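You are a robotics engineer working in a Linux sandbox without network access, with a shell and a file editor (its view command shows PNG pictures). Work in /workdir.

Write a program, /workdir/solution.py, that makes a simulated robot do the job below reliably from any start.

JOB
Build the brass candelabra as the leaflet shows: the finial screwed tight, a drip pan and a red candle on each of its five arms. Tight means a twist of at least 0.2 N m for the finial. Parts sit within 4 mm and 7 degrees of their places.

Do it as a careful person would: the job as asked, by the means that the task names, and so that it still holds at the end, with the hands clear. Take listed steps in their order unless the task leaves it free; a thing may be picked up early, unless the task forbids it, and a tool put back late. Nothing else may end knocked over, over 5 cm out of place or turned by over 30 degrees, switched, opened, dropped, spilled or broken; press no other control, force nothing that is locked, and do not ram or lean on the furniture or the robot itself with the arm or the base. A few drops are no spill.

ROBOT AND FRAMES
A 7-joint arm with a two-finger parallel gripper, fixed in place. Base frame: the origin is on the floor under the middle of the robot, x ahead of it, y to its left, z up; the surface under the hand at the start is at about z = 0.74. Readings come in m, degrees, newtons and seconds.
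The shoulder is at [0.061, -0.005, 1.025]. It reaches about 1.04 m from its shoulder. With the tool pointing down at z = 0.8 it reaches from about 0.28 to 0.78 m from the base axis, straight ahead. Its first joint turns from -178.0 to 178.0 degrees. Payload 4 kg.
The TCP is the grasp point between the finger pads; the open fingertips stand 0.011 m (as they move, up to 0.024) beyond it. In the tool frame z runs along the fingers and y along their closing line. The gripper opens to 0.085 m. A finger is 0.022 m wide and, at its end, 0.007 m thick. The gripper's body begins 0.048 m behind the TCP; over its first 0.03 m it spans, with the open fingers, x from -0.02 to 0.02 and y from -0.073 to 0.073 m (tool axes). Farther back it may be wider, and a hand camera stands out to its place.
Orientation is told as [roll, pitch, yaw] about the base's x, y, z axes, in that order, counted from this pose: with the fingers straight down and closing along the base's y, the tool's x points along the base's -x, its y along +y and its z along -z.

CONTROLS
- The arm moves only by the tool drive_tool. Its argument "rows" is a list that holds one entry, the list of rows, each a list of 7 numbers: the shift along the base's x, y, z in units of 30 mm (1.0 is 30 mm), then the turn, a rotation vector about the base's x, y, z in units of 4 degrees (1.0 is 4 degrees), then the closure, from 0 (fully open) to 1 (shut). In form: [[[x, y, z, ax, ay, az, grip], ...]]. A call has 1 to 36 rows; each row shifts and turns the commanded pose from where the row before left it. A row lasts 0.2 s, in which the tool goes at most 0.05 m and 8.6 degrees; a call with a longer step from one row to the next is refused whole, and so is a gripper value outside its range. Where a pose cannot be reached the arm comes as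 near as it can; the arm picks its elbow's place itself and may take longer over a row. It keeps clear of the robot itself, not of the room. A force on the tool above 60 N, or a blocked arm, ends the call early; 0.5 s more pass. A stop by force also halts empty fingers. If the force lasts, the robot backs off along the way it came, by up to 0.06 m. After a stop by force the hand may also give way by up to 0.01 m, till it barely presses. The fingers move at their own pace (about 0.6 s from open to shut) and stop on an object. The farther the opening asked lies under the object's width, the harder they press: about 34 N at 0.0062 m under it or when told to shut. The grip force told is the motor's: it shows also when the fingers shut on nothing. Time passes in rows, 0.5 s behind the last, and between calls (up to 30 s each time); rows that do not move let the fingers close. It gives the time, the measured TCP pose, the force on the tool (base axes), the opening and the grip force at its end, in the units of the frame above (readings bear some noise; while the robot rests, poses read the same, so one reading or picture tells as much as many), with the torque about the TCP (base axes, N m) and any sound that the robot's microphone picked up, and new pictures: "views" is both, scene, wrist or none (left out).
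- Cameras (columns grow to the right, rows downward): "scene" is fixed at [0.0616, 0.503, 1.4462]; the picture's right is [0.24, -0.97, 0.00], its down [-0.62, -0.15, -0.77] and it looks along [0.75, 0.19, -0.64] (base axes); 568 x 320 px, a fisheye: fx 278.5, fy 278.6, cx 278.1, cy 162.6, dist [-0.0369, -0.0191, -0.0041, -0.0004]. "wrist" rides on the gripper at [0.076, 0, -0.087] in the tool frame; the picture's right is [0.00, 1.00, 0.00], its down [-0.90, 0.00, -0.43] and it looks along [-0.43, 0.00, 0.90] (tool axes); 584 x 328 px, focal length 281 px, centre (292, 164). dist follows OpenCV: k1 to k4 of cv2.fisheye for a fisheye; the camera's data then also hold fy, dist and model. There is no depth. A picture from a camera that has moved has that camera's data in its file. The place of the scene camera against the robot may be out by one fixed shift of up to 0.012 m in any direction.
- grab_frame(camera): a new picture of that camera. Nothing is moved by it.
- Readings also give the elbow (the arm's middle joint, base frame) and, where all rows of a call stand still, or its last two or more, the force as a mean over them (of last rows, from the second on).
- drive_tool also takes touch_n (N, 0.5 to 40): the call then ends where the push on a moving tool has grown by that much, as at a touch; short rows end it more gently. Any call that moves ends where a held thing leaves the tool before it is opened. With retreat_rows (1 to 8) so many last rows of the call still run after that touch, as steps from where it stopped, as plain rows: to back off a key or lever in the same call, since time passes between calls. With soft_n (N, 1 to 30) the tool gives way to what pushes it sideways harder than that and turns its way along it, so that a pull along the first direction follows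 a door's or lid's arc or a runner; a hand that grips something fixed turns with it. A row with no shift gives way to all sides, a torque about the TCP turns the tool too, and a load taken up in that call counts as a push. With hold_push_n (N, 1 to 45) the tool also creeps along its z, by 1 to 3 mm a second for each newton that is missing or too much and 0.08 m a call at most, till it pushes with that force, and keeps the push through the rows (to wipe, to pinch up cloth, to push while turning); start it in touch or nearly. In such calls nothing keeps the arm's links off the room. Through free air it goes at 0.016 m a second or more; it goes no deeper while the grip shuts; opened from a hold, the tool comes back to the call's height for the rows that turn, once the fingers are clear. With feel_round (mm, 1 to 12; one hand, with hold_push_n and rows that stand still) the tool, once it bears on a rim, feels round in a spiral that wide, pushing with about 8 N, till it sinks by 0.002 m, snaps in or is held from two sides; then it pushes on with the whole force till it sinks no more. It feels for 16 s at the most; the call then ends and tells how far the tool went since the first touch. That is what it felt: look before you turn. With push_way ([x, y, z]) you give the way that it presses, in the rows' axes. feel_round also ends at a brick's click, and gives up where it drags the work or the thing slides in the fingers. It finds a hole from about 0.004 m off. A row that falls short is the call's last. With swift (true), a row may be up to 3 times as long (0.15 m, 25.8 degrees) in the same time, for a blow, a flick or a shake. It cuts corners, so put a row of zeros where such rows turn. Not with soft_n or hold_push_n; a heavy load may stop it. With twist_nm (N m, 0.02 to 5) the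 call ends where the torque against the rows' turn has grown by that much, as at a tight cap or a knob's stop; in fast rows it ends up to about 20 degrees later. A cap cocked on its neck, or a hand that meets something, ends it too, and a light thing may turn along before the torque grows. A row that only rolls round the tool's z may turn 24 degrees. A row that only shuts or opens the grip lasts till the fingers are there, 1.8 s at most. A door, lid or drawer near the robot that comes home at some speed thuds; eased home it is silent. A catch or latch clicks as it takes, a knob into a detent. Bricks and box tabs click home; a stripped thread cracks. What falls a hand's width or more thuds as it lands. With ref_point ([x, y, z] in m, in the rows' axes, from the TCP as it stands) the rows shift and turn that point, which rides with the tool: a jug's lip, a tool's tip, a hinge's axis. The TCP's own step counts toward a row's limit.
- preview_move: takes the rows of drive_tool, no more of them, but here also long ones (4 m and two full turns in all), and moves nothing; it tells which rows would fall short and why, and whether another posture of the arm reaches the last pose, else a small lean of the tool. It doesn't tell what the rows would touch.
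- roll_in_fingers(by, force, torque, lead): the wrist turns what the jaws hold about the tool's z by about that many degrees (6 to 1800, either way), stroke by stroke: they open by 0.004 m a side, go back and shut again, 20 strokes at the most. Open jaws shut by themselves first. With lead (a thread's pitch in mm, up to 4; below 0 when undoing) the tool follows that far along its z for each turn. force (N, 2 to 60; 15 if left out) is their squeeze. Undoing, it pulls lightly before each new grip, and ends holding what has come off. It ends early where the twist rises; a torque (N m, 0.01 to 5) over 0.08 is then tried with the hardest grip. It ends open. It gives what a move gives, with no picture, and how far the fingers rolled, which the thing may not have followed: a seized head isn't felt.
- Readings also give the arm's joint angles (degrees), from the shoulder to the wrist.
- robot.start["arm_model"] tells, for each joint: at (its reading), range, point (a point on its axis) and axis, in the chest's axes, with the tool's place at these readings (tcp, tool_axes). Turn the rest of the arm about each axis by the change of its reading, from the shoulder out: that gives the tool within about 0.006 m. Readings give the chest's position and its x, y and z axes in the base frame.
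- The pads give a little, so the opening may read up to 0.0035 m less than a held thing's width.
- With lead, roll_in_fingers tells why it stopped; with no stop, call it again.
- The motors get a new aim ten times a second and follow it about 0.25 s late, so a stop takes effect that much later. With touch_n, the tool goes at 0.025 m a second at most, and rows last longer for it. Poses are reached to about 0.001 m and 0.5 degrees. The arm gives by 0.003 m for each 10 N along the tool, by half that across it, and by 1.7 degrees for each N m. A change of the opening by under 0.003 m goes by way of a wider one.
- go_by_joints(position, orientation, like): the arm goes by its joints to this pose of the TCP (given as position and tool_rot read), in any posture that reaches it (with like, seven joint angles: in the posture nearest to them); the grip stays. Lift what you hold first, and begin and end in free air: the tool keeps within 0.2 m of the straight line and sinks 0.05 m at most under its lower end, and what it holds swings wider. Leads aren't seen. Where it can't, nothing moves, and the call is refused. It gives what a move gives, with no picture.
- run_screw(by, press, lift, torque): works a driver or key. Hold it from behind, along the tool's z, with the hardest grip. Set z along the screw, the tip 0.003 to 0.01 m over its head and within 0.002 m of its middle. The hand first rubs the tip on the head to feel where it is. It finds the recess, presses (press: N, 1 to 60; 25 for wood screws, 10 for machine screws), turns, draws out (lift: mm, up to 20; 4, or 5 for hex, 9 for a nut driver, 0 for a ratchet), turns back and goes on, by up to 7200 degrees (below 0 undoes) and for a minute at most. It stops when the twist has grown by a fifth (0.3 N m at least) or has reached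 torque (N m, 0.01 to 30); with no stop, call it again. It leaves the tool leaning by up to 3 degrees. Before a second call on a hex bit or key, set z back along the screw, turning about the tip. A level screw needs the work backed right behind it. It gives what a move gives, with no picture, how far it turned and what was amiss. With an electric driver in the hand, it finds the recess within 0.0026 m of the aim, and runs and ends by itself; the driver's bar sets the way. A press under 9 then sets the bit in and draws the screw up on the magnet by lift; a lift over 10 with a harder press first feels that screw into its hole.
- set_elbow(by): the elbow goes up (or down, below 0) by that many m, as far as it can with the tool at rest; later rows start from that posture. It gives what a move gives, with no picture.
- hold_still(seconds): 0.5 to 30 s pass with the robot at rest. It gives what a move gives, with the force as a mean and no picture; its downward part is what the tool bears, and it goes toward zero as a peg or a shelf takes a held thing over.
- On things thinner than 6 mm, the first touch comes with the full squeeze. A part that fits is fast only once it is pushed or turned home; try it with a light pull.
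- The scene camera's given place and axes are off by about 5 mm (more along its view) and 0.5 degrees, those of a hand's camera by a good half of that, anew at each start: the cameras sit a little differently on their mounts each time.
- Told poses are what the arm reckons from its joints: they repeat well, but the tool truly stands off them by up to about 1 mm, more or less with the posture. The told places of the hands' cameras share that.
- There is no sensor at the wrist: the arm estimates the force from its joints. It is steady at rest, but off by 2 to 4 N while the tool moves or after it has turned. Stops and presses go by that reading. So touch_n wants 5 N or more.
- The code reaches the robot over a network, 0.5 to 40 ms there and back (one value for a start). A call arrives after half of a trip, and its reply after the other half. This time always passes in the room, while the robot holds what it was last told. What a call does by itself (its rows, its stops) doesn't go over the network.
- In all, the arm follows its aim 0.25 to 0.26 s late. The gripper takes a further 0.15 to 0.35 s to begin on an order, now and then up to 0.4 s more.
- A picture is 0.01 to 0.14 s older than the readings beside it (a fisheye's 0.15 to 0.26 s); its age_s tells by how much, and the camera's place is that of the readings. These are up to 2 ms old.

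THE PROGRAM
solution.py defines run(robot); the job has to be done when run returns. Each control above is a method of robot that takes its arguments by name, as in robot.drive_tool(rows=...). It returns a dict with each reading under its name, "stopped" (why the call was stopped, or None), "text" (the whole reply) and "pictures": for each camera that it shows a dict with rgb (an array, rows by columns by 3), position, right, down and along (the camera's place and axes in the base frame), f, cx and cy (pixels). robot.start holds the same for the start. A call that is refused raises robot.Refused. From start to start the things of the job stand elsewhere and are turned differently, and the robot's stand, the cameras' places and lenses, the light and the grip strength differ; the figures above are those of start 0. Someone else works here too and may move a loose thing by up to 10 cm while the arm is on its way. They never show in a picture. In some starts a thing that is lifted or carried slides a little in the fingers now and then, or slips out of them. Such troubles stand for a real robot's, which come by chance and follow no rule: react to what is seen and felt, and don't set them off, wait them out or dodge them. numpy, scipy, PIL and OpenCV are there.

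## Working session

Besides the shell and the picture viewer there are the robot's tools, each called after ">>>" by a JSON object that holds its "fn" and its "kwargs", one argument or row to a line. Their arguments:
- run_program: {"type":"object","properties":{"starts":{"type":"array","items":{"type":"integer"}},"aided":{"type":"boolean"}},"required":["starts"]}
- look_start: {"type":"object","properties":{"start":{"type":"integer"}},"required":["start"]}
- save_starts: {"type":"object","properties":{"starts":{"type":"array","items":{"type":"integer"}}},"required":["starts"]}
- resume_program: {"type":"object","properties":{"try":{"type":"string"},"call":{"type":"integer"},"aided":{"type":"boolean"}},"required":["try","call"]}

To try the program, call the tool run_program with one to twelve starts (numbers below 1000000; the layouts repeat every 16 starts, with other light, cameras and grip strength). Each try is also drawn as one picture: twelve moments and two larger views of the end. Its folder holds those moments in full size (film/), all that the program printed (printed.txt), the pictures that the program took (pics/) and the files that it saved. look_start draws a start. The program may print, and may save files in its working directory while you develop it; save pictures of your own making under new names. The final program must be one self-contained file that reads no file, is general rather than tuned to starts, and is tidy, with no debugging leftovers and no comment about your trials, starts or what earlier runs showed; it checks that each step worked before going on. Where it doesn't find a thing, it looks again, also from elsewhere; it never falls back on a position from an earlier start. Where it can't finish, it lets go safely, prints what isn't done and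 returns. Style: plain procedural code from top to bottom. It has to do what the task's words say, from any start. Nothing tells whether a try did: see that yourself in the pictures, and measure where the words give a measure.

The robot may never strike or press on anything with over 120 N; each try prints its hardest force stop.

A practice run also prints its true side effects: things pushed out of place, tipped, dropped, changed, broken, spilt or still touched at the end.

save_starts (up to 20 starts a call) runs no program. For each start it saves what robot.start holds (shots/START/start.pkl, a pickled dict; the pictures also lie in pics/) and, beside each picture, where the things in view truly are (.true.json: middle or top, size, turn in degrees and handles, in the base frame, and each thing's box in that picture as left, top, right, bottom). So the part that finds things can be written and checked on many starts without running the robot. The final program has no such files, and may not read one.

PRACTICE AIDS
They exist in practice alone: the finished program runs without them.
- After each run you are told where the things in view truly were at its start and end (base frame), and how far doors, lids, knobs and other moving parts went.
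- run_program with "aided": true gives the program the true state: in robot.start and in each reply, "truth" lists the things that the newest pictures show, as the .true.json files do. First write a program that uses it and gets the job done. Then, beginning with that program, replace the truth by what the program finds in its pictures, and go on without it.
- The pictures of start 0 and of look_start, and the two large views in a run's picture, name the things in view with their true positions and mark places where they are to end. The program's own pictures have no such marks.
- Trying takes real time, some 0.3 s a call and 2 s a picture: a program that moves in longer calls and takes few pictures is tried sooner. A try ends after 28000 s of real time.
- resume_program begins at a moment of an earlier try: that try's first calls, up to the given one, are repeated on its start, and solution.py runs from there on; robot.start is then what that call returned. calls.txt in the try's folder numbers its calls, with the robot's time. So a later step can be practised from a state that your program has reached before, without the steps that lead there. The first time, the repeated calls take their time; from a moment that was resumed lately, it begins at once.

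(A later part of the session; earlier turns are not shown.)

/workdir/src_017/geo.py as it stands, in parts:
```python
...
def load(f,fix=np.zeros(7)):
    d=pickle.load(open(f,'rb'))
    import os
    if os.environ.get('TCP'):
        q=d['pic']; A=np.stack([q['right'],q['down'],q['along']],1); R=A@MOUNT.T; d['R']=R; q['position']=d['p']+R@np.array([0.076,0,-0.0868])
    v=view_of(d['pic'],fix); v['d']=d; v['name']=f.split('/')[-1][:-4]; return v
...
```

>>> {"fn": "run_program", "kwargs": {
  "starts": [0,1,2,3,4,5,7,8,10,12,13,14],
  "aided": true
}}

```text
start 0: the program ran to its end; ended at 895 s after 424 calls; force stops 0; side effects: none; picture: runs/020_start0/film.png
truly, at the start (base frame, m): candelabra foot middle [0.303, 0.576, 0.837], turned -55.0 degrees; thick baluster middle [0.188, 0.428, 0.767], turned -45.0 degrees; five socket hub middle [0.134, 0.475, 0.751], turned -66.0 degrees; hub cover middle [0.232, 0.335, 0.745], turned -24.0 degrees; slim baluster middle [0.275, 0.446, 0.762], turned -39.0 degrees; candelabra arm middle [0.054, 0.802, 0.791], turned 46.0 degrees; drip pan middle [0.401, 0.487, 0.745], turned -68.0 degrees; dinner candle middle [0.489, 0.453, 0.803], turned -36.0 degrees; candelabra arm middle [0.088, 0.769, 0.791], turned 46.0 degrees; drip pan middle [0.455, 0.367, 0.745], turned -60.0 degrees; dinner candle middle [0.528, 0.426, 0.803], turned -36.0 degrees; candelabra arm middle [0.122, 0.737, 0.791], turned 46.0 degrees; drip pan middle [0.539, 0.275, 0.745], turned -63.0 degrees; dinner candle middle [0.566, 0.398, 0.803], turned -36.0 degrees; candelabra arm middle [0.155, 0.704, 0.791], turned 46.0 degrees; drip pan middle [0.31, 0.288, 0.745], turned -46.0 degrees
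truly, at the end (base frame, m): candelabra foot middle [0.303, 0.576, 0.837], turned -55.0 degrees; five socket hub middle [0.303, 0.577, 0.842], turned -52.0 degrees; hub cover middle [0.232, 0.335, 0.745], turned -24.0 degrees; slim baluster middle [0.275, 0.446, 0.762], turned -39.0 degrees; candelabra arm middle [0.26, 0.512, 0.845], turned -124.0 degrees; drip pan middle [0.11, 0.49, 0.745], turned 102.0 degrees; candelabra arm middle [0.376, 0.604, 0.845], turned 20.0 degrees; drip pan middle [0.455, 0.367, 0.745], turned -60.0 degrees; candelabra arm middle [0.3, 0.654, 0.85], turned 92.0 degrees; drip pan middle [0.539, 0.275, 0.745], turned -63.0 degrees; candelabra arm middle [0.352, 0.516, 0.846], turned -52.0 degrees; drip pan middle [0.31, 0.288, 0.745], turned -46.0 degrees; candelabra arm middle [0.229, 0.598, 0.845], turned 164.0 degrees; drip pan middle [0.472, 0.198, 0.745], turned -47.0 degrees; finial middle [0.351, 0.403, 0.76], turned 125.0 degrees; leaflet middle [0.595, 0.628, 0.873], turned -45.0 degrees
Setback: the arm slipped out of the fingers.
Setback: the arm slipped out of the fingers.
Not done: hub cover (0 of 1 on), slim baluster (0 of 1 on), finial (0 of 1 on), drip pans (0 of 5 on), candles (0 of 5 on), tightening the finial
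mounted 8 tight False time 895.3

start 1: the program ran to its end; ended at 1365 s after 646 calls; force stops 0; side effects: none; picture: runs/020_start1/film.png
truly, at the start (base frame, m): candelabra foot middle [0.325, 0.555, 0.837], turned -36.0 degrees; thick baluster middle [0.205, 0.505, 0.767], turned -56.0 degrees; five socket hub middle [0.141, 0.447, 0.751], turned -17.0 degrees; hub cover middle [0.221, 0.359, 0.745], turned -77.0 degrees; slim baluster middle [0.283, 0.435, 0.762], turned -72.0 degrees; candelabra arm middle [0.063, 0.811, 0.791], turned 47.0 degrees; drip pan middle [0.351, 0.395, 0.745], turned -30.0 degrees; dinner candle middle [0.493, 0.451, 0.803], turned -42.0 degrees; candelabra arm middle [0.097, 0.779, 0.791], turned 47.0 degrees; drip pan middle [0.485, 0.34, 0.745], turned -34.0 degrees; dinner candle middle [0.528, 0.42, 0.803], turned -42.0 degrees; candelabra arm middle [0.132, 0.747, 0.791], turned 47.0 degrees; drip pan middle [0.561, 0.245, 0.745], turned -51.0 degrees; dinner candle middle [0.563, 0.389, 0.803], turned -42.0 degrees; candelabra arm middle [0.167, 0.716, 0.791], turned 47.0 degrees; drip pan middle [0.316, 0.304, 0.745], turned -65.0 degrees
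truly, at the end (base frame, m): candelabra foot middle [0.318, 0.589, 0.837], turned -34.0 degrees; thick baluster middle [0.317, 0.589, 0.803], turned -10.0 degrees; five socket hub middle [0.318, 0.589, 0.843], turned 49.0 degrees; hub cover middle [0.221, 0.359, 0.745], turned -77.0 degrees; slim baluster middle [0.283, 0.435, 0.762], turned -72.0 degrees; candelabra arm middle [0.021, 0.869, 0.751], turned 11.0 degrees; drip pan middle [0.351, 0.395, 0.745], turned -30.0 degrees; dinner candle middle [0.493, 0.451, 0.803], turned -42.0 degrees; candelabra arm middle [0.389, 0.559, 0.845], turned -23.0 degrees; drip pan middle [0.485, 0.34, 0.745], turned -34.0 degrees; dinner candle middle [0.528, 0.42, 0.803], turned -42.0 degrees; candelabra arm middle [0.173, 0.587, 0.752], turned 8.0 degrees; drip pan middle [0.561, 0.245, 0.745], turned -51.0 degrees; dinner candle middle [0.563, 0.389, 0.803], turned -42.0 degrees; candelabra arm middle [0.312, 0.512, 0.841], turned -95.0 degrees; drip pan middle [0.316, 0.304, 0.745], turned -65.0 degrees
Setback: the arm slipped out of the fingers.
Setback: the arm slipped out of the fingers.
Setback: there was no room to grip the arm.
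Setback: there was no room to grip the arm.
Setback: there was no room to grip the arm.
Setback: there was no room to grip the arm.
Setback: there was no room to grip the arm.
Not done: arms (3 of 5 on), hub cover (0 of 1 on), slim baluster (0 of 1 on), finial (0 of 1 on), drip pans (0 of 5 on), candles (0 of 5 on), tightening the finial
mounted 6 tight False time 1365.1

start 2: the program ran to its end; ended at 1482 s after 687 calls; force stops 0; side effects: none; picture: runs/020_start2/film.png
truly, at the start (base frame, m): candelabra foot middle [0.343, 0.552, 0.837], turned -40.0 degrees; thick baluster middle [0.189, 0.527, 0.767], turned -12.0 degrees; five socket hub middle [0.112, 0.46, 0.751], turned -45.0 degrees; hub cover middle [0.252, 0.369, 0.745], turned -30.0 degrees; slim baluster middle [0.247, 0.461, 0.762], turned -75.0 degrees; candelabra arm middle [0.048, 0.808, 0.791], turned 45.0 degrees; drip pan middle [0.419, 0.383, 0.745], turned -37.0 degrees; dinner candle middle [0.487, 0.461, 0.803], turned -45.0 degrees; candelabra arm middle [0.081, 0.775, 0.791], turned 45.0 degrees; drip pan middle [0.497, 0.343, 0.745], turned -53.0 degrees; dinner candle middle [0.52, 0.428, 0.803], turned -45.0 degrees; candelabra arm middle [0.114, 0.742, 0.791], turned 45.0 degrees; drip pan middle [0.563, 0.266, 0.745], turned -21.0 degrees; dinner candle middle [0.554, 0.395, 0.803], turned -45.0 degrees; candelabra arm middle [0.148, 0.708, 0.791], turned 45.0 degrees; drip pan middle [0.341, 0.234, 0.745], turned -73.0 degrees
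truly, at the end (base frame, m): candelabra foot middle [0.343, 0.552, 0.837], turned -40.0 degrees; thick baluster middle [0.342, 0.553, 0.803], turned -112.0 degrees; five socket hub middle [0.343, 0.553, 0.842], turned -109.0 degrees; hub cover middle [0.252, 0.369, 0.745], turned -30.0 degrees; slim baluster middle [0.247, 0.461, 0.762], turned -75.0 degrees; candelabra arm middle [0.317, 0.48, 0.847], turned -109.0 degrees; drip pan middle [0.419, 0.383, 0.745], turned -37.0 degrees; dinner candle middle [0.487, 0.461, 0.803], turned -45.0 degrees; candelabra arm middle [0.407, 0.597, 0.847], turned 35.0 degrees; drip pan middle [0.497, 0.343, 0.745], turned -53.0 degrees; dinner candle middle [0.52, 0.428, 0.803], turned -45.0 degrees; candelabra arm middle [0.265, 0.555, 0.846], turned 179.0 degrees; drip pan middle [0.563, 0.266, 0.745], turned -21.0 degrees; dinner candle middle [0.554, 0.395, 0.803], turned -45.0 degrees; candelabra arm middle [0.32, 0.627, 0.845], turned 107.0 degrees; drip pan middle [0.341, 0.234, 0.745], turned -73.0 degrees
Setback: the arm slipped out of the fingers.
Setback: an arm does not go into its socket.
Setback: the arm slipped out of the fingers.
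Setback: a cup is not to be seen.
Not done: hub cover (0 of 1 on), slim baluster (0 of 1 on), finial (0 of 1 on), drip pans (0 of 5 on), candles (0 of 5 on), tightening the finial
mounted 8 tight False time 1482.1

start 3: the program ran to its end; ended at 2818 s after 1249 calls; force stops 0; side effects: none; picture: runs/020_start3/film.png
truly, at the start (base frame, m): candelabra foot middle [0.327, 0.544, 0.837], turned -53.0 degrees; thick baluster middle [0.193, 0.575, 0.767], turned -47.0 degrees; five socket hub middle [0.127, 0.451, 0.751], turned -84.0 degrees; hub cover middle [0.227, 0.392, 0.745], turned -63.0 degrees; slim baluster middle [0.35, 0.365, 0.762], turned -27.0 degrees; candelabra arm middle [0.043, 0.793, 0.791], turned 44.0 degrees; drip pan middle [0.429, 0.376, 0.745], turned -48.0 degrees; dinner candle middle [0.487, 0.46, 0.803], turned -41.0 degrees; candelabra arm middle [0.076, 0.759, 0.791], turned 44.0 degrees; drip pan middle [0.49, 0.31, 0.745], turned -45.0 degrees; dinner candle middle [0.522, 0.429, 0.803], turned -41.0 degrees; candelabra arm middle [0.109, 0.726, 0.791], turned 44.0 degrees; drip pan middle [0.564, 0.24, 0.745], turned -32.0 degrees; dinner candle middle [0.558, 0.399, 0.803], turned -41.0 degrees; candelabra arm middle [0.142, 0.692, 0.791], turned 44.0 degrees; drip pan middle [0.36, 0.279, 0.745], turned -60.0 degrees
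truly, at the end (base frame, m): candelabra foot middle [0.327, 0.544, 0.837], turned -53.0 degrees; five socket hub middle [0.327, 0.544, 0.842], turned -23.0 degrees; hub cover middle [0.227, 0.392, 0.745], turned -63.0 degrees; slim baluster middle [0.35, 0.365, 0.762], turned -27.0 degrees; candelabra arm middle [0.252, 0.527, 0.845], turned -167.0 degrees; drip pan middle [0.429, 0.376, 0.745], turned -48.0 degrees; dinner candle middle [0.487, 0.46, 0.803], turned -41.0 degrees; candelabra arm middle [0.399, 0.513, 0.845], turned -23.0 degrees; drip pan middle [0.49, 0.31, 0.745], turned -45.0 degrees; dinner candle middle [0.522, 0.429, 0.803], turned -41.0 degrees; candelabra arm middle [0.288, 0.611, 0.845], turned 121.0 degrees; drip pan middle [0.564, 0.24, 0.745], turned -32.0 degrees; dinner candle middle [0.558, 0.399, 0.803], turned -41.0 degrees; candelabra arm middle [0.32, 0.467, 0.845], turned -95.0 degrees; drip pan middle [0.36, 0.279, 0.745], turned -60.0 degrees; dinner candle middle [0.593, 0.368, 0.803], turned -41.0 degrees
Setback: the arm slipped out of the fingers.
Setback: the arm slipped out of the fingers.
Setback: no arm is to be seen.
Setback: there was no room to grip the arm.
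Setback: no arm is to be seen.
Setback: the way down was blocked.
Setback: no arm is to be seen.
Setback: there was no room to grip the arm.
Setback: there was no room to grip the arm.
Setback: no arm is to be seen.
Setback: no arm is to be seen.
Not done: arms (4 of 5 on), hub cover (0 of 1 on), slim baluster (0 of 1 on), finial (0 of 1 on), drip pans (0 of 5 on), candles (0 of 5 on), tightening the finial
mounted 7 tight False time 2817.6

start 4: the program ran to its end; ended at 1358 s after 595 calls; force stops 0; side effects: none; picture: runs/020_start4/film.png
truly, at the start (base frame, m): candelabra foot middle [0.321, 0.572, 0.837], turned -57.0 degrees; thick baluster middle [0.207, 0.508, 0.767], turned -47.0 degrees; five socket hub middle [0.152, 0.459, 0.751], turned -53.0 degrees; hub cover middle [0.225, 0.347, 0.745], turned -12.0 degrees; slim baluster middle [0.296, 0.372, 0.762], turned -40.0 degrees; candelabra arm middle [0.076, 0.812, 0.791], turned 50.0 degrees; drip pan middle [0.371, 0.412, 0.745], turned -47.0 degrees; dinner candle middle [0.497, 0.447, 0.803], turned -48.0 degrees; candelabra arm middle [0.112, 0.782, 0.791], turned 50.0 degrees; drip pan middle [0.481, 0.324, 0.745], turned -23.0 degrees; dinner candle middle [0.528, 0.411, 0.803], turned -48.0 degrees; candelabra arm middle [0.148, 0.751, 0.791], turned 50.0 degrees; drip pan middle [0.555, 0.219, 0.745], turned -38.0 degrees; dinner candle middle [0.559, 0.376, 0.803], turned -48.0 degrees; candelabra arm middle [0.183, 0.721, 0.791], turned 50.0 degrees; drip pan middle [0.352, 0.256, 0.745], turned -66.0 degrees
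truly, at the end (base frame, m): candelabra foot middle [0.321, 0.572, 0.837], turned -57.0 degrees; five socket hub middle [0.321, 0.572, 0.843], turned -35.0 degrees; hub cover middle [0.225, 0.347, 0.745], turned -12.0 degrees; slim baluster middle [0.296, 0.372, 0.762], turned -40.0 degrees; candelabra arm middle [0.244, 0.57, 0.847], turned -179.0 degrees; drip pan middle [0.371, 0.412, 0.745], turned -47.0 degrees; dinner candle middle [0.497, 0.447, 0.803], turned -48.0 degrees; candelabra arm middle [0.042, 0.648, 0.752], turned -89.0 degrees; drip pan middle [0.481, 0.324, 0.745], turned -23.0 degrees; dinner candle middle [0.528, 0.411, 0.803], turned -48.0 degrees; candelabra arm middle [0.385, 0.527, 0.846], turned -35.0 degrees; drip pan middle [0.555, 0.219, 0.745], turned -38.0 degrees; dinner candle middle [0.559, 0.376, 0.803], turned -48.0 degrees; candelabra arm middle [0.299, 0.497, 0.842], turned -107.0 degrees; drip pan middle [0.352, 0.256, 0.745], turned -66.0 degrees; dinner candle middle [0.591, 0.341, 0.803], turned -48.0 degrees
Setback: things are no longer as they were round the thick.
Setback: the finial slipped out of the fingers.
Setback: the arm slipped out of the fingers.
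Setback: the arm slipped out of the fingers.
Setback: the arm slipped out of the fingers.
Setback: the foot is not to be seen.
Setback: the foot is not to be seen.
Setback: the foot is not to be seen.
Setback: the foot is not to be seen.
Setback: the foot is not to be seen.
Not done: arms (3 of 5 on), hub cover (0 of 1 on), slim baluster (0 of 1 on), finial (0 of 1 on), drip pans (0 of 5 on), candles (0 of 5 on), tightening the finial
mounted 6 tight False time 1358.2

start 5: the program ran to its end; ended at 1182 s after 555 calls; force stops 0; side effects: none; picture: runs/020_start5/film.png
truly, at the start (base frame, m): candelabra foot middle [0.323, 0.571, 0.837], turned -44.0 degrees; thick baluster middle [0.178, 0.535, 0.767], turned -52.0 degrees; five socket hub middle [0.122, 0.452, 0.751], turned -41.0 degrees; hub cover middle [0.219, 0.42, 0.745], turned -81.0 degrees; slim baluster middle [0.303, 0.443, 0.762], turned -63.0 degrees; candelabra arm middle [0.059, 0.815, 0.791], turned 45.0 degrees; drip pan middle [0.391, 0.457, 0.745], turned -66.0 degrees; dinner candle middle [0.521, 0.482, 0.803], turned -45.0 degrees; candelabra arm middle [0.092, 0.782, 0.791], turned 45.0 degrees; drip pan middle [0.441, 0.385, 0.745], turned -62.0 degrees; dinner candle middle [0.554, 0.449, 0.803], turned -45.0 degrees; candelabra arm middle [0.125, 0.748, 0.791], turned 45.0 degrees; drip pan middle [0.539, 0.193, 0.745], turned -12.0 degrees; dinner candle middle [0.587, 0.416, 0.803], turned -45.0 degrees; candelabra arm middle [0.158, 0.715, 0.791], turned 45.0 degrees; drip pan middle [0.331, 0.28, 0.745], turned -83.0 degrees
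truly, at the end (base frame, m): candelabra foot middle [0.323, 0.571, 0.837], turned -44.0 degrees; five socket hub middle [0.323, 0.572, 0.842], turned -46.0 degrees; hub cover middle [0.219, 0.42, 0.745], turned -81.0 degrees; slim baluster middle [0.303, 0.443, 0.762], turned -63.0 degrees; candelabra arm middle [0.246, 0.585, 0.845], turned 170.0 degrees; dinner candle middle [0.521, 0.482, 0.803], turned -45.0 degrees; candelabra arm middle [0.312, 0.649, 0.852], turned 98.0 degrees; drip pan middle [0.441, 0.385, 0.745], turned -62.0 degrees; candelabra arm middle [0.377, 0.516, 0.845], turned -46.0 degrees; drip pan middle [0.539, 0.193, 0.745], turned -12.0 degrees; candelabra arm middle [0.286, 0.503, 0.845], turned -118.0 degrees; drip pan middle [0.331, 0.28, 0.745], turned -83.0 degrees; candelabra arm middle [0.392, 0.606, 0.845], turned 26.0 degrees; drip pan middle [0.413, 0.203, 0.745], turned -63.0 degrees; finial middle [0.342, 0.402, 0.76], turned 137.0 degrees; leaflet middle [0.536, 0.677, 0.873], turned -45.0 degrees
Setback: the arm slipped out of the fingers.
Setback: the arm slipped out of the fingers.
Not done: hub cover (0 of 1 on), slim baluster (0 of 1 on), finial (0 of 1 on), drip pans (0 of 5 on), candles (0 of 5 on), tightening the finial
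mounted 8 tight False time 1182.5

start 7: the program ran to its end; ended at 966 s after 467 calls; force stops 0; side effects: none; picture: runs/020_start7/film.png
truly, at the start (base frame, m): candelabra foot middle [0.304, 0.53, 0.837], turned -45.0 degrees; thick baluster middle [0.169, 0.568, 0.767], turned -43.0 degrees; five socket hub middle [0.121, 0.491, 0.751], turned -39.0 degrees; hub cover middle [0.18, 0.394, 0.745], turned -48.0 degrees; slim baluster middle [0.296, 0.345, 0.762], turned -55.0 degrees; candelabra arm middle [0.109, 0.815, 0.791], turned 48.0 degrees; drip pan middle [0.379, 0.42, 0.745], turned -70.0 degrees; dinner candle middle [0.508, 0.49, 0.803], turned -44.0 degrees; candelabra arm middle [0.144, 0.783, 0.791], turned 48.0 degrees; drip pan middle [0.476, 0.336, 0.745], turned -22.0 degrees; dinner candle middle [0.542, 0.457, 0.803], turned -44.0 degrees; candelabra arm middle [0.178, 0.752, 0.791], turned 48.0 degrees; drip pan middle [0.573, 0.252, 0.745], turned -9.0 degrees; dinner candle middle [0.576, 0.424, 0.803], turned -44.0 degrees; candelabra arm middle [0.213, 0.72, 0.791], turned 48.0 degrees; drip pan middle [0.321, 0.269, 0.745], turned -15.0 degrees
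truly, at the end (base frame, m): candelabra foot middle [0.304, 0.53, 0.837], turned -45.0 degrees; thick baluster middle [0.305, 0.53, 0.803], turned 0.0 degrees; five socket hub middle [0.304, 0.531, 0.842], turned 46.0 degrees; hub cover middle [0.18, 0.394, 0.745], turned -48.0 degrees; slim baluster middle [0.296, 0.345, 0.762], turned -55.0 degrees; candelabra arm middle [0.293, 0.454, 0.845], turned -98.0 degrees; drip pan middle [0.09, 0.61, 0.745], turned 170.0 degrees; dinner candle middle [0.508, 0.49, 0.803], turned -44.0 degrees; candelabra arm middle [0.374, 0.497, 0.845], turned -26.0 degrees; drip pan middle [0.476, 0.336, 0.745], turned -22.0 degrees; dinner candle middle [0.542, 0.457, 0.803], turned -44.0 degrees; candelabra arm middle [0.357, 0.587, 0.845], turned 46.0 degrees; drip pan middle [0.573, 0.252, 0.745], turned -9.0 degrees; dinner candle middle [0.576, 0.424, 0.803], turned -44.0 degrees; candelabra arm middle [0.267, 0.6, 0.852], turned 118.0 degrees; drip pan middle [0.321, 0.269, 0.745], turned -15.0 degrees
Setback: the arm slipped out of the fingers.
Setback: the arm slipped out of the fingers.
Not done: hub cover (0 of 1 on), slim baluster (0 of 1 on), finial (0 of 1 on), drip pans (0 of 5 on), candles (0 of 5 on), tightening the finial
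mounted 8 tight False time 965.5

start 8: the program ran to its end; ended at 766 s after 356 calls; force stops 0; side effects: none; picture: runs/020_start8/film.png
truly, at the start (base frame, m): candelabra foot middle [0.326, 0.534, 0.837], turned -43.0 degrees; thick baluster middle [0.116, 0.539, 0.767], turned -63.0 degrees; five socket hub middle [0.207, 0.48, 0.751], turned -45.0 degrees; hub cover middle [0.154, 0.405, 0.745], turned -25.0 degrees; slim baluster middle [0.23, 0.377, 0.762], turned -37.0 degrees; candelabra arm middle [0.105, 0.798, 0.791], turned 43.0 degrees; drip pan middle [0.366, 0.374, 0.745], turned -53.0 degrees; dinner candle middle [0.534, 0.463, 0.803], turned -51.0 degrees; candelabra arm middle [0.137, 0.764, 0.791], turned 43.0 degrees; drip pan middle [0.472, 0.333, 0.745], turned -53.0 degrees; dinner candle middle [0.564, 0.426, 0.803], turned -51.0 degrees; candelabra arm middle [0.169, 0.729, 0.791], turned 43.0 degrees; drip pan middle [0.601, 0.247, 0.745], turned -69.0 degrees; dinner candle middle [0.593, 0.39, 0.803], turned -51.0 degrees; candelabra arm middle [0.201, 0.695, 0.791], turned 43.0 degrees; drip pan middle [0.333, 0.266, 0.745], turned -47.0 degrees
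truly, at the end (base frame, m): candelabra foot middle [0.326, 0.534, 0.837], turned -43.0 degrees; thick baluster middle [0.326, 0.534, 0.803], turned -144.0 degrees; five socket hub middle [0.326, 0.534, 0.843], turned -170.0 degrees; hub cover middle [0.154, 0.405, 0.745], turned -25.0 degrees; slim baluster middle [0.23, 0.377, 0.762], turned -37.0 degrees; candelabra arm middle [0.042, 0.629, 0.797], turned 132.0 degrees; drip pan middle [0.366, 0.374, 0.745], turned -53.0 degrees; dinner candle middle [0.534, 0.463, 0.803], turned -51.0 degrees; candelabra arm middle [0.08, 0.723, 0.791], turned 27.0 degrees; drip pan middle [0.472, 0.333, 0.745], turned -53.0 degrees; dinner candle middle [0.564, 0.426, 0.803], turned -51.0 degrees; candelabra arm middle [0.101, 0.681, 0.791], turned 27.0 degrees; drip pan middle [0.601, 0.247, 0.745], turned -69.0 degrees; dinner candle middle [0.593, 0.39, 0.803], turned -51.0 degrees; candelabra arm middle [0.123, 0.639, 0.791], turned 27.0 degrees; drip pan middle [0.333, 0.266, 0.745], turned -47.0 degrees
Setback: the arm slipped out of the fingers.
Setback: the arm slipped out of the fingers.
Setback: the way down was blocked.
Setback: the way down was blocked.
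Setback: the way down was blocked.
Setback: the way down was blocked.
Setback: the way down was blocked.
Not done: arms (1 of 5 on), hub cover (0 of 1 on), slim baluster (0 of 1 on), finial (0 of 1 on), drip pans (0 of 5 on), candles (0 of 5 on), tightening the finial
mounted 4 tight False time 766.3

start 10: the program ran to its end; ended at 983 s after 465 calls; force stops 0; side effects: none; picture: runs/020_start10/film.png
truly, at the start (base frame, m): candelabra foot middle [0.337, 0.564, 0.837], turned -41.0 degrees; thick baluster middle [0.239, 0.482, 0.767], turned -16.0 degrees; five socket hub middle [0.163, 0.444, 0.751], turned -49.0 degrees; hub cover middle [0.245, 0.335, 0.745], turned -62.0 degrees; slim baluster middle [0.286, 0.425, 0.762], turned -39.0 degrees; candelabra arm middle [0.056, 0.804, 0.791], turned 41.0 degrees; drip pan middle [0.386, 0.426, 0.745], turned -26.0 degrees; dinner candle middle [0.513, 0.427, 0.803], turned -50.0 degrees; candelabra arm middle [0.086, 0.768, 0.791], turned 41.0 degrees; drip pan middle [0.453, 0.358, 0.745], turned -43.0 degrees; dinner candle middle [0.543, 0.391, 0.803], turned -50.0 degrees; candelabra arm middle [0.117, 0.732, 0.791], turned 41.0 degrees; drip pan middle [0.566, 0.238, 0.745], turned -43.0 degrees; dinner candle middle [0.574, 0.355, 0.803], turned -50.0 degrees; candelabra arm middle [0.147, 0.696, 0.791], turned 41.0 degrees; drip pan middle [0.353, 0.3, 0.745], turned -16.0 degrees
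truly, at the end (base frame, m): candelabra foot middle [0.337, 0.564, 0.837], turned -41.0 degrees; five socket hub middle [0.336, 0.564, 0.842], turned -14.0 degrees; hub cover middle [0.245, 0.335, 0.745], turned -62.0 degrees; slim baluster middle [0.286, 0.425, 0.762], turned -39.0 degrees; candelabra arm middle [0.264, 0.536, 0.845], turned -158.0 degrees; drip pan middle [0.17, 0.43, 0.745], turned 121.0 degrees; dinner candle middle [0.513, 0.427, 0.803], turned -50.0 degrees; candelabra arm middle [0.412, 0.545, 0.845], turned -14.0 degrees; drip pan middle [0.453, 0.358, 0.745], turned -43.0 degrees; dinner candle middle [0.543, 0.391, 0.803], turned -50.0 degrees; candelabra arm middle [0.377, 0.63, 0.845], turned 58.0 degrees; drip pan middle [0.566, 0.238, 0.745], turned -43.0 degrees; dinner candle middle [0.574, 0.355, 0.803], turned -50.0 degrees; candelabra arm middle [0.342, 0.487, 0.845], turned -86.0 degrees; dinner candle middle [0.604, 0.32, 0.803], turned -50.0 degrees; candelabra arm middle [0.287, 0.624, 0.852], turned 130.0 degrees
Setback: the arm slipped out of the fingers.
Setback: the arm slipped out of the fingers.
Not done: hub cover (0 of 1 on), slim baluster (0 of 1 on), finial (0 of 1 on), drip pans (0 of 5 on), candles (0 of 5 on), tightening the finial
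mounted 8 tight False time 983.1

start 12: the program ran to its end; ended at 1023 s after 483 calls; force stops 0; side effects: none; picture: runs/020_start12/film.png
truly, at the start (base frame, m): candelabra foot middle [0.33, 0.555, 0.837], turned -37.0 degrees; thick baluster middle [0.139, 0.552, 0.767], turned -60.0 degrees; five socket hub middle [0.165, 0.435, 0.751], turned -15.0 degrees; hub cover middle [0.275, 0.333, 0.745], turned -60.0 degrees; slim baluster middle [0.346, 0.369, 0.762], turned -17.0 degrees; drip pan middle [0.45, 0.395, 0.745], turned -35.0 degrees; dinner candle middle [0.533, 0.463, 0.803], turned -48.0 degrees; drip pan middle [0.494, 0.323, 0.745], turned -51.0 degrees; dinner candle middle [0.565, 0.428, 0.803], turned -48.0 degrees; candelabra arm middle [0.134, 0.749, 0.791], turned 47.0 degrees; drip pan middle [0.595, 0.265, 0.745], turned -42.0 degrees; dinner candle middle [0.597, 0.394, 0.803], turned -48.0 degrees; candelabra arm middle [0.168, 0.717, 0.791], turned 47.0 degrees; drip pan middle [0.386, 0.302, 0.745], turned -24.0 degrees; dinner candle middle [0.628, 0.359, 0.803], turned -48.0 degrees; candelabra arm middle [0.203, 0.685, 0.791], turned 47.0 degrees
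truly, at the end (base frame, m): candelabra foot middle [0.33, 0.555, 0.837], turned -37.0 degrees; thick baluster middle [0.33, 0.555, 0.803], turned -24.0 degrees; five socket hub middle [0.33, 0.556, 0.842], turned 33.0 degrees; hub cover middle [0.275, 0.333, 0.745], turned -60.0 degrees; slim baluster middle [0.346, 0.369, 0.762], turned -17.0 degrees; candelabra arm middle [0.253, 0.56, 0.845], turned 177.0 degrees; drip pan middle [0.45, 0.395, 0.745], turned -35.0 degrees; dinner candle middle [0.533, 0.463, 0.803], turned -48.0 degrees; candelabra arm middle [0.391, 0.507, 0.845], turned -39.0 degrees; drip pan middle [0.494, 0.323, 0.745], turned -51.0 degrees; dinner candle middle [0.565, 0.428, 0.803], turned -48.0 degrees; candelabra arm middle [0.395, 0.598, 0.845], turned 33.0 degrees; drip pan middle [0.595, 0.265, 0.745], turned -42.0 degrees; dinner candle middle [0.597, 0.394, 0.803], turned -48.0 degrees; candelabra arm middle [0.303, 0.483, 0.845], turned -111.0 degrees; drip pan middle [0.386, 0.302, 0.745], turned -24.0 degrees
Setback: the arm slipped out of the fingers.
Setback: the arm slipped out of the fingers.
Not done: hub cover (0 of 1 on), slim baluster (0 of 1 on), finial (0 of 1 on), drip pans (0 of 5 on), candles (0 of 5 on), tightening the finial
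mounted 8 tight False time 1022.6

start 13: the program ran to its end; ended at 1166 s after 546 calls; force stops 0; side effects: none; picture: runs/020_start13/film.png
truly, at the start (base frame, m): candelabra foot middle [0.331, 0.543, 0.837], turned -42.0 degrees; thick baluster middle [0.129, 0.521, 0.767], turned -37.0 degrees; five socket hub middle [0.168, 0.439, 0.751], turned -40.0 degrees; hub cover middle [0.249, 0.36, 0.745], turned -44.0 degrees; slim baluster middle [0.291, 0.403, 0.762], turned -20.0 degrees; drip pan middle [0.4, 0.407, 0.745], turned -31.0 degrees; dinner candle middle [0.524, 0.477, 0.803], turned -44.0 degrees; candelabra arm middle [0.087, 0.764, 0.791], turned 46.0 degrees; drip pan middle [0.503, 0.368, 0.745], turned -49.0 degrees; dinner candle middle [0.558, 0.444, 0.803], turned -44.0 degrees; candelabra arm middle [0.12, 0.731, 0.791], turned 46.0 degrees; drip pan middle [0.569, 0.251, 0.745], turned -20.0 degrees; dinner candle middle [0.591, 0.412, 0.803], turned -44.0 degrees; candelabra arm middle [0.154, 0.698, 0.791], turned 46.0 degrees; drip pan middle [0.391, 0.276, 0.745], turned -55.0 degrees; dinner candle middle [0.625, 0.379, 0.803], turned -44.0 degrees
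truly, at the end (base frame, m): candelabra foot middle [0.331, 0.542, 0.837], turned -42.0 degrees; thick baluster middle [0.331, 0.542, 0.803], turned 12.0 degrees; five socket hub middle [0.331, 0.543, 0.842], turned -170.0 degrees; hub cover middle [0.249, 0.36, 0.745], turned -44.0 degrees; slim baluster middle [0.07, 0.552, 0.762], turned -158.0 degrees; candelabra arm middle [0.255, 0.529, 0.845], turned -170.0 degrees; drip pan middle [0.4, 0.407, 0.745], turned -31.0 degrees; dinner candle middle [0.524, 0.477, 0.803], turned -44.0 degrees; candelabra arm middle [0.294, 0.611, 0.853], turned 118.0 degrees; drip pan middle [0.503, 0.368, 0.745], turned -49.0 degrees; dinner candle middle [0.558, 0.444, 0.803], turned -44.0 degrees; candelabra arm middle [0.4, 0.509, 0.845], turned -26.0 degrees; drip pan middle [0.569, 0.251, 0.745], turned -20.0 degrees; dinner candle middle [0.591, 0.412, 0.803], turned -44.0 degrees; candelabra arm middle [0.32, 0.466, 0.845], turned -98.0 degrees; drip pan middle [0.391, 0.276, 0.745], turned -55.0 degrees
Setback: the fingers did not get hold of the hub.
Setback: the arm slipped out of the fingers.
Setback: the arm slipped out of the fingers.
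Not done: hub cover (0 of 1 on), slim baluster (0 of 1 on), finial (0 of 1 on), drip pans (0 of 5 on), candles (0 of 5 on), tightening the finial
mounted 8 tight False time 1166.3

start 14: the program ran to its end; ended at 941 s after 404 calls; force stops 0; side effects: none; picture: runs/020_start14/film.png
truly, at the start (base frame, m): candelabra foot middle [0.297, 0.563, 0.837], turned -46.0 degrees; thick baluster middle [0.155, 0.545, 0.767], turned -44.0 degrees; five socket hub middle [0.148, 0.448, 0.751], turned -41.0 degrees; hub cover middle [0.211, 0.373, 0.745], turned -15.0 degrees; slim baluster middle [0.338, 0.454, 0.762], turned -21.0 degrees; candelabra arm middle [-0.018, 0.739, 0.791], turned 43.0 degrees; drip pan middle [0.373, 0.397, 0.745], turned -51.0 degrees; dinner candle middle [0.5, 0.416, 0.803], turned -37.0 degrees; candelabra arm middle [0.014, 0.705, 0.791], turned 43.0 degrees; drip pan middle [0.479, 0.329, 0.745], turned -47.0 degrees; dinner candle middle [0.538, 0.388, 0.803], turned -37.0 degrees; candelabra arm middle [0.046, 0.671, 0.791], turned 43.0 degrees; drip pan middle [0.533, 0.267, 0.745], turned -34.0 degrees; dinner candle middle [0.575, 0.36, 0.803], turned -37.0 degrees; candelabra arm middle [0.078, 0.637, 0.791], turned 43.0 degrees; drip pan middle [0.31, 0.328, 0.745], turned -46.0 degrees
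truly, at the end (base frame, m): candelabra foot middle [0.297, 0.563, 0.837], turned -46.0 degrees; thick baluster middle [0.297, 0.562, 0.803], turned -130.0 degrees; five socket hub middle [0.297, 0.563, 0.843], turned -21.0 degrees; hub cover middle [0.211, 0.373, 0.745], turned -15.0 degrees; slim baluster middle [0.53, 0.169, 0.762], turned -60.0 degrees; candelabra arm middle [0.409, 0.16, 0.752], turned -62.0 degrees; drip pan middle [0.373, 0.397, 0.745], turned -51.0 degrees; dinner candle middle [0.5, 0.416, 0.803], turned -37.0 degrees; candelabra arm middle [0.113, 0.467, 0.752], turned 133.0 degrees; drip pan middle [0.479, 0.329, 0.745], turned -47.0 degrees; dinner candle middle [0.538, 0.388, 0.803], turned -37.0 degrees; candelabra arm middle [0.293, 0.485, 0.841], turned -93.0 degrees; drip pan middle [0.533, 0.267, 0.745], turned -34.0 degrees; dinner candle middle [0.575, 0.36, 0.803], turned -37.0 degrees; candelabra arm middle [0.37, 0.534, 0.844], turned -21.0 degrees; drip pan middle [0.31, 0.328, 0.745], turned -46.0 degrees
Setback: the arm slipped out of the fingers.
Setback: the arm slipped out of the fingers.
Setback: the foot is not to be seen.
Setback: the foot is not to be seen.
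Setback: the foot is not to be seen.
Setback: the foot is not to be seen.
Setback: the foot is not to be seen.
Not done: arms (3 of 5 on), hub cover (0 of 1 on), slim baluster (0 of 1 on), finial (0 of 1 on), drip pans (0 of 5 on), candles (0 of 5 on), tightening the finial
mounted 6 tight False time 940.8
```

```bash
cd /workdir; for s in 0 5 7 10 13 12; do echo "== $s"; grep "see_peg depth\|plug_in_by_cup arm\|< study_cand" runs/020_start$s/log.txt | sed 's/  */ /g; s/err \[[^]]* \([^] ]*\) *\]/dz\1/g' | cut -c1-260 | tail -6; grep -A14 "> plug_in_by_cup" runs/020_start$s/log.txt | grep -v look | tail -0;  done; grep -A26 "> plug_in_by_cup" runs/020_start13/log.txt | tail -22 | sed 's/  */ /g' | cut -c1-150
```

```text
== 0
 796.1 < study_candelabra 0.88 dz1.4 tilt 0.9/2 yaw 174.3/-114.0; 0.85 dz-0.1 tilt 1.8/2 yaw -42.0/-42.0; 0.85 dz tilt 1.3/1 yaw 30.2/30.0; 0.82 dz1.1 tilt 0.7/2 yaw -113.8/-114.0;
 810.6 > plug_in_by_cup arm
 824.9 < see_peg depth -11.7 share 0.74 dz0.7 tilt 3.1/3 yaw 100.8/101.0
 828.0 < see_peg depth -3.7 share 0.72 dz0.4 tilt 2.6/2 yaw 100.4/100.0
 834.3 < see_peg depth 7.1 share 0.66 dz0.5 tilt 1.7/2 yaw 100.2/100.0
 892.8 < study_candelabra 0.85 dz1.1 tilt 0.7/1 yaw 164.6/-124.0; 0.87 dz0.7 tilt 1.4/2 yaw -51.7/-52.0; 0.86 dz0.8 tilt 1.1/1 yaw 20.4/20.0; 0.78 dz1.3 tilt 0.8/1 yaw -123.4/-124.0; 0.82 dz tilt 0.5/2 yaw 92.7/92.0;
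== 5
1097.3 < study_candelabra 0.76 dz-0.8 tilt 2.0/2 yaw -99.5/-100.0; 0.73 dz0.8 tilt 1.0/1 yaw -172.4/-172.0; 0.77 dz0.7 tilt 0.9/2 yaw -27.9/-28.0; 0.71 dz1.6 tilt 0.9/2 yaw 44.2/-28.0;
1113.0 > plug_in_by_cup arm
1130.0 < see_peg depth -12.0 share 0.47 dz1.5 tilt 3.0/3 yaw 116.6/116.0
1135.4 < see_peg depth -3.6 share 0.51 dz1.5 tilt 1.0/1 yaw 114.0/113.0
1141.9 < see_peg depth 5.8 share 0.52 dz1.9 tilt 2.0/2 yaw 114.2/114.0
1179.8 < study_candelabra 0.73 dz1.2 tilt 1.0/2 yaw -117.9/-118.0; 0.76 dz0.8 tilt 1.0/1 yaw 170.2/170.0; 0.79 dz1.5 tilt 0.5/1 yaw -45.7/-46.0; 0.72 dz0.3 tilt 1.4/1 yaw 26.4/-46.0; 0.68 dz-4.7 tilt 0.1/4 yaw 98.5/98.0;
== 7
 888.1 < study_candelabra 0.87 dz2.3 tilt 0.4/2 yaw 168.5/-120.0; 0.84 dz1.9 tilt 0.7/2 yaw -119.5/-120.0; 0.88 dz2.5 tilt 0.9/2 yaw -47.7/-48.0; 0.85 dz2.6 tilt 0.8/1 yaw 24.5/25.0;
 904.0 > plug_in_by_cup arm
 917.4 < see_peg depth -12.1 share 0.74 dz0.7 tilt 1.2/3 yaw 96.2/96.0
 919.4 < see_peg depth -3.3 share 0.68 dz0.7 tilt 1.5/3 yaw 95.7/96.0
 925.8 < see_peg depth 5.1 share 0.72 dz1.4 tilt 2.2/3 yaw 96.0/96.0
 962.8 < study_candelabra 0.88 dz2.6 tilt 0.2/2 yaw -169.7/-98.0; 0.85 dz2.2 tilt 0.6/2 yaw -97.6/-98.0; 0.87 dz2.2 tilt 0.9/1 yaw -26.1/-26.0; 0.81 dz1.8 tilt 0.9/1 yaw 46.1/46.0; 0.80 dz-3.4 tilt 1.4/3 yaw 118.6/118.0;
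== 10
 906.3 < study_candelabra 0.84 dz1.6 tilt 0.6/1 yaw 171.9/172.0; 0.81 dz0.4 tilt 1.4/2 yaw -115.8/-116.0; 0.80 dz1.5 tilt 0.8/2 yaw -43.8/-44.0; 0.82 dz1.2 tilt 1.1/1 yaw 28.1/28.0;
 922.2 > plug_in_by_cup arm
 936.5 < see_peg depth -12.7 share 0.57 dz36.5 tilt 3.1/1 yaw 99.6/172.0
 938.5 < see_peg depth -3.3 share 0.64 dz25.1 tilt 0.5/1 yaw 96.9/28.0
 944.9 < see_peg depth 6.3 share 0.64 dz14.6 tilt 0.8/1 yaw 96.3/26.0
 980.3 < study_candelabra 0.84 dz tilt 0.4/1 yaw -158.3/-158.0; 0.83 dz tilt 0.4/2 yaw -85.8/-86.0; 0.81 dz1.7 tilt 0.8/1 yaw -14.4/-14.0; 0.78 dz1.1 tilt 1.0/1 yaw 57.8/58.0; 0.76 dz3.7 tilt 1.3/1 yaw 130.2/58.0;
== 13
1088.7 < study_candelabra 0.89 dz tilt 1.6/2 yaw 180.0/180.0; 0.86 dz0.5 tilt 1.4/2 yaw -108.3/-108.0; 0.83 dz0.8 tilt 1.3/2 yaw -36.2/-36.0; 0.84 dz1.3 tilt 1.3/2 yaw 35.8/-36.0;
1104.7 > plug_in_by_cup arm
1121.4 < see_peg depth -12.7 share 0.69 dz tilt 2.1/1 yaw 108.0/108.0
1123.3 < see_peg depth -2.7 share 0.64 dz0.3 tilt 1.7/3 yaw 107.9/108.0
1129.6 < see_peg depth 7.2 share 0.65 dz-0.1 tilt 2.4/3 yaw 107.8/108.0
1163.8 < study_candelabra 0.86 dz0.8 tilt 1.3/1 yaw -169.8/-170.0; 0.82 dz1.3 tilt 1.1/1 yaw -97.9/-98.0; 0.84 dz0.7 tilt 1.6/1 yaw -26.0/-26.0; 0.78 dz0.8 tilt 1.4/1 yaw 46.2/-26.0; 0.77 dz-5.9 tilt 1.0/4 yaw 118.4/118.0;
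== 12
 929.3 < study_candelabra 0.86 dz1.1 tilt 0.5/1 yaw 168.5/169.0; 0.66 dz0.3 tilt 3.0/2 yaw -48.1/-47.0; 0.84 dz1.4 tilt 1.5/2 yaw 24.7/25.0; 0.81 dz tilt 1.2/2 yaw -119.5/-119.0;
 944.9 > plug_in_by_cup arm
 963.9 < see_peg depth -12.1 share 0.63 dz34.8 tilt 3.8/2 yaw 95.5/25.0
 969.2 < see_peg depth -3.4 share 0.66 dz24.7 tilt 2.5/2 yaw 94.6/25.0
 975.6 < see_peg depth 6.9 share 0.70 dz13.9 tilt 1.9/2 yaw 94.8/24.0
1019.7 < study_candelabra 0.84 dz1.1 tilt 0.9/1 yaw 177.0/177.0; 0.84 dz1.2 tilt 1.0/1 yaw -39.0/-39.0; 0.80 dz0.9 tilt 1.2/1 yaw 33.1/33.0; 0.82 dz0.8 tilt 1.3/2 yaw -110.6/-111.0; 0.79 dz2.8 tilt 0.9/1 yaw 105.5/33.0;
1120.7 < settle miss [-0.3 0.3 -0.2] F [-1.1, 1.6, -0.3]
1121.4 look 098_plug_in_by_cup_see_peg call 508 q [ 89 50 7 65 35 57 -89]
1121.4 < find_hub 0.67 off rod [-0.6 1.2 91.2] err [ 0.3 -0.5 0.4] tilt 1.9/0 yaw -108.1/180.0
1121.4 < see_peg depth -12.7 share 0.69 err [ 0.4 -2. 1. ] tilt 2.1/1 yaw 108.0/108.0
1122.6 < settle miss [-0.1 -0.3 0.2] F [-1.6, 1.9, -1.1]
1123.3 look 099_plug_in_by_cup_see_peg call 510 q [ 89 54 7 59 34 62 -86]
1123.3 < find_hub 0.55 off rod [-0.4 0.7 91.2] err [ 0.4 -1. 0.4] tilt 2.1/0 yaw -108.1/180.0
1123.3 < see_peg depth -2.7 share 0.64 err [ 1.3 -1.7 0.3] tilt 1.7/3 yaw 107.9/108.0
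1129.6 look 100_plug_in_by_cup_see_peg call 512 q [ 89 54 7 59 35 62 -87]
1129.6 < find_hub 0.48 off rod [-0.5 1.1 91.1] err [ 0.4 -0.7 0.4] tilt 1.2/0 yaw -110.1/180.0
1129.6 < see_peg depth 7.2 share 0.65 err [ 0.6 -1.7 -0.1] tilt 2.4/3 yaw 107.8/108.0
1131.6 # 513 stopped in row 5: the force on the tool changed by as much as was asked; the commanded pose now lies on the row's line, as far along as t
1133.8 < feel_to miss [-0.6 0.6 5. ] F [-1.8, -0.6, 6.7]
1138.9 look 101_plug_in_by_cup_verify call 519 q [ 88 53 6 51 32 70 -83]
1138.9 < sits True arm [0.46] err [ 2.2 -1.6 -8.7] tilt 2.7/4 yaw 105.9/107.0
1138.9 > turn_hub 11.34
1138.9 > travel [201.7 547.1 960.7] h-2/l20 0.045 False
1142.6 look 102_plug_in_by_cup_turn_hub call 522 q [ 87 38 2 72 20 71 -94]
1142.6 < find_cup 0.88 cup [207.4 545.3 881.2] err [ 1.7 -1.5 0.5] tilt 2.2/2 yaw 178.8/179.0
1145.9 < feel_to miss [-0.7 -0.1 -0.1] F [-0.6, 0.4, 1.3]
1151.0 > study_candelabra
1151.0 > travel [ 282.9 506.5 1037. ] h33/l35 0.085 False
```

```bash
cd /workdir && cat > t23.py <<'EOF'
import pickle,glob,sys,numpy as np
for r in sys.argv[1:]:
    print(r)
    for f in sorted(glob.glob(f'runs/{r}/*.pkl')):
        if 'study_cand' in f or 'stack_verify' in f or 'by_cup_verify' in f:
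            d=pickle.load(open(f,'rb')); A=[(round(t['centre'][2]*1000),t['tilt']) for t in d['truth'] or [] if 'candelabra arm' in t['name'] and t['centre'][2]>0.83]
            C=[round(t['centre'][2]*1000,1) for t in d['truth'] or [] if 'cover' in t['name']]
            if A: print('  ',f.split('/')[-1][:24],A,C)
EOF
python t23.py 017_start18 017_start28 | awk 'NR%2==1 || /start|verify/' | cut -c1-120; for s in 18 28; do grep -A12 "> stack cover" runs/017_start$s/log.txt | grep "feel_to\|sits"| sed 's/  */ /g' | cut -c1-120; done
```

```text
017_start18
   052_turn_hub_study_cande [(845, 2), (845, 2), (845, 2)] [745.0]
   059_plug_in_by_cup_verif [(845, 1), (845, 1), (846, 2), (845, 1)] [745.0]
   062_turn_hub_study_cande [(845, 2), (845, 1), (846, 2), (845, 1)] [745.0]
   064_study_candelabra.pkl [(845, 2), (845, 1), (846, 2), (845, 1)] [745.0]
   066_study_candelabra.pkl [(845, 2), (845, 1), (846, 2), (845, 1)] [745.0]
   084_study_candelabra.pkl [(845, 2), (845, 1), (846, 2), (845, 1)] [745.0]
   088_stack_verify.pkl [(845, 2), (845, 1), (845, 2), (845, 1)] [871.0]
   091_stack_verify.pkl [(845, 1), (845, 1), (845, 1), (845, 1)] [871.0]
   095_study_candelabra.pkl [(847, 0), (847, 0), (847, 0), (847, 0)] [870.0]
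   097_study_candelabra.pkl [(847, 0), (847, 0), (847, 0), (847, 0)] [870.0]
   129_check_work_study_can [(847, 0), (847, 0), (847, 0), (847, 0)] [870.0]
017_start28
   058_turn_hub_study_cande [(845, 2), (845, 2), (845, 2)] [745.0]
   065_plug_in_by_cup_verif [(845, 1), (845, 1), (845, 1), (852, 4)] [745.0]
   068_turn_hub_study_cande [(845, 2), (845, 1), (845, 1), (852, 3)] [745.0]
   070_study_candelabra.pkl [(845, 2), (845, 1), (845, 1), (852, 3)] [745.0]
   072_study_candelabra.pkl [(845, 2), (845, 1), (845, 1), (852, 3)] [745.0]
   075_stack_verify.pkl [(845, 1), (845, 1), (845, 1), (851, 3)] [877.0]
   078_stack_verify.pkl [(845, 1), (845, 1), (845, 1), (845, 1)] [871.0]
   083_study_candelabra.pkl [(847, 0), (847, 0), (847, 0), (847, 0)] [870.0]
   093_study_candelabra.pkl [(847, 0), (847, 0), (847, 0), (847, 0)] [870.0]
   095_study_candelabra.pkl [(847, 0), (847, 0), (847, 0), (847, 0)] [870.0]
   143_check_work_study_can [(847, 0), (847, 0), (847, 0), (847, 0)] [870.0]
 839.4 < feel_to miss [0.2 0.2 0.1] F [1.2, 1.1, -3.1]
 842.4 < feel_to miss [-0. 0. -0.2] F [-0.5, -1.1, -0.9]
 847.0 < sits True cover [0.84] err [-1.1 0.2 -0.8] tilt 0.0/0 yaw -48.9/-123.0
 888.1 < feel_to miss [ 0.3 -0.6 -0.3] F [0.4, 0.8, -0.5]
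 893.0 < feel_to miss [-0.7 -1.2 6.6] F [-3.6, -7.3, 8.0]
 898.1 < sits True cover [0.39] err [ 0.4 0.4 -7. ] tilt 0.0/7 yaw 46.6/-9.0
```

```bash
cd /workdir && for s in 4 14; do echo == $s; grep -n -m1 -B14 "!! .*foot is not" runs/020_start$s/log.txt | sed 's/  */ /g' | cut -c1-190; done
```

```text
== 4
492-1226.7 elbow [ 14. 31. -55. 92. 8. 40. 33.] -> [ 32. 23. -25. 92. -20. 42. 54.] time_s: 1226.7 position: [0.3276, 0.5102, 1.0356] tool_rot: [0.1, 34.8, -84.5] f
493-1228.1 look 118_turn_hub_study_candelabra call 543 q [ 31 23 -26 93 -20 41 55]
494-1228.1 < find_rod [321.2 571.6 740.1] 0.97 err [ 0.2 -0.4 0.1] tilt 0.0/0 yaw 130.7/-57.0
495-1228.1 < study_candelabra 0.86 err [ 0.1 -0.3 0.4] tilt 2.5/4 yaw -178.6/-179.0; 0.84 err [-1. 0.3 0.7] tilt 3.9/4 yaw -35.1/-35.0; 0.87 err [-0.1 0.6 0.4] tilt 3.8/5 yaw -106.6/-107.0;
496-1228.1 > pick_oddly arm view
497-1228.1 > travel [165.8 478. 876.6] h19/l17 0.0416 False
498-1233.9 look 119_fetch_fallen_arm_pick_oddly call 546 q [ 70 32 5 101 -27 46 -28]
499-1237.4 < feel_to miss [0.2 0.3 0.1] F [-0.3, 1.3, 1.2]
500-1238.9 < close_on w 0.0264 miss [0.1 0.3 0.1] F [-0.4, 1.5, 0.7]
501-1243.4 < feel_to miss [0.1 0.1 0.4] F [0.4, 0.1, -1.3]
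502-1243.4 > plug_in_by_cup arm
503-1243.4 > travel [242.3 666.2 942.5] h29/l69 None False
504-1251.3 look 120_plug_in_by_cup_show call 553 q [ 112 52 26 89 78 44 -133]
505-1251.3 < study_hold 0.74 err [ 0.1 -0.6 0.6] tilt 2.9/3 yaw 108.6/108.0 hold [-29.2 102.1 6.6] w 0.0264 sag 15
506:1251.3 !! find_rod the foot is not to be seen w 0.0264 shut 0.0264
== 14
317- 824.0 look 069_turn_hub_study_candelabra call 357 q [ 29 22 -30 95 -19 41 54]
318- 824.0 < find_rod [297.1 562.4 740.2] 0.93 err [ 0.1 -0.6 0.2] tilt 0.0/0 yaw 142.8/-46.0
319- 824.0 < study_candelabra 0.82 err [-70.3 56.9 5.2] tilt 3.4/5 yaw -164.5/-93.0; 0.83 err [0.2 0.5 1.4] tilt 4.0/5 yaw -92.7/-93.0; 0.86 err [-1.3 0.8 1.2] tilt 4.2/5 yaw -21.0/-21.0;
320- 824.0 > pick_oddly arm view
321- 824.0 > travel [120.5 679.2 884.6] h127/l17 0.0416 False
322- 829.7 look 070_fetch_fallen_arm_pick_oddly call 360 q [90 60 -8 41 24 80 28]
323- 832.5 < feel_to miss [-0.3 -0.1 0.6] F [0.4, -0.3, -1.1]
324- 834.1 < close_on w 0.0265 miss [-0.2 -0.1 0.7] F [0.7, 0.0, -1.1]
325- 838.6 < feel_to miss [0.1 0.3 0.2] F [0.0, 0.1, -0.5]
326- 838.6 > plug_in_by_cup arm
327- 838.6 > travel [403.2 622.2 947. ] h130/l66 None False
328- 845.9 elbow [ 20. 70. -56. 49. -16. 67. 93.] -> [ 33. 60. -12. 50. -58. 79. 109.] time_s: 845.9 position: [0.4023, 0.6213, 1.0041] tool_rot: [4.7, 66.2, -45.7] fo
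329- 847.6 look 071_plug_in_by_cup_show call 368 q [ 33 65 -13 52 -58 76 115]
330- 847.6 < study_hold 0.75 err [-0.3 -0.6 0.1] tilt 2.4/2 yaw 50.7/51.0 hold [ -29. -101.8 7.2] w 0.0265 sag 15
331: 847.6 !! find_rod the foot is not to be seen w 0.0265 shut 0.0265
```

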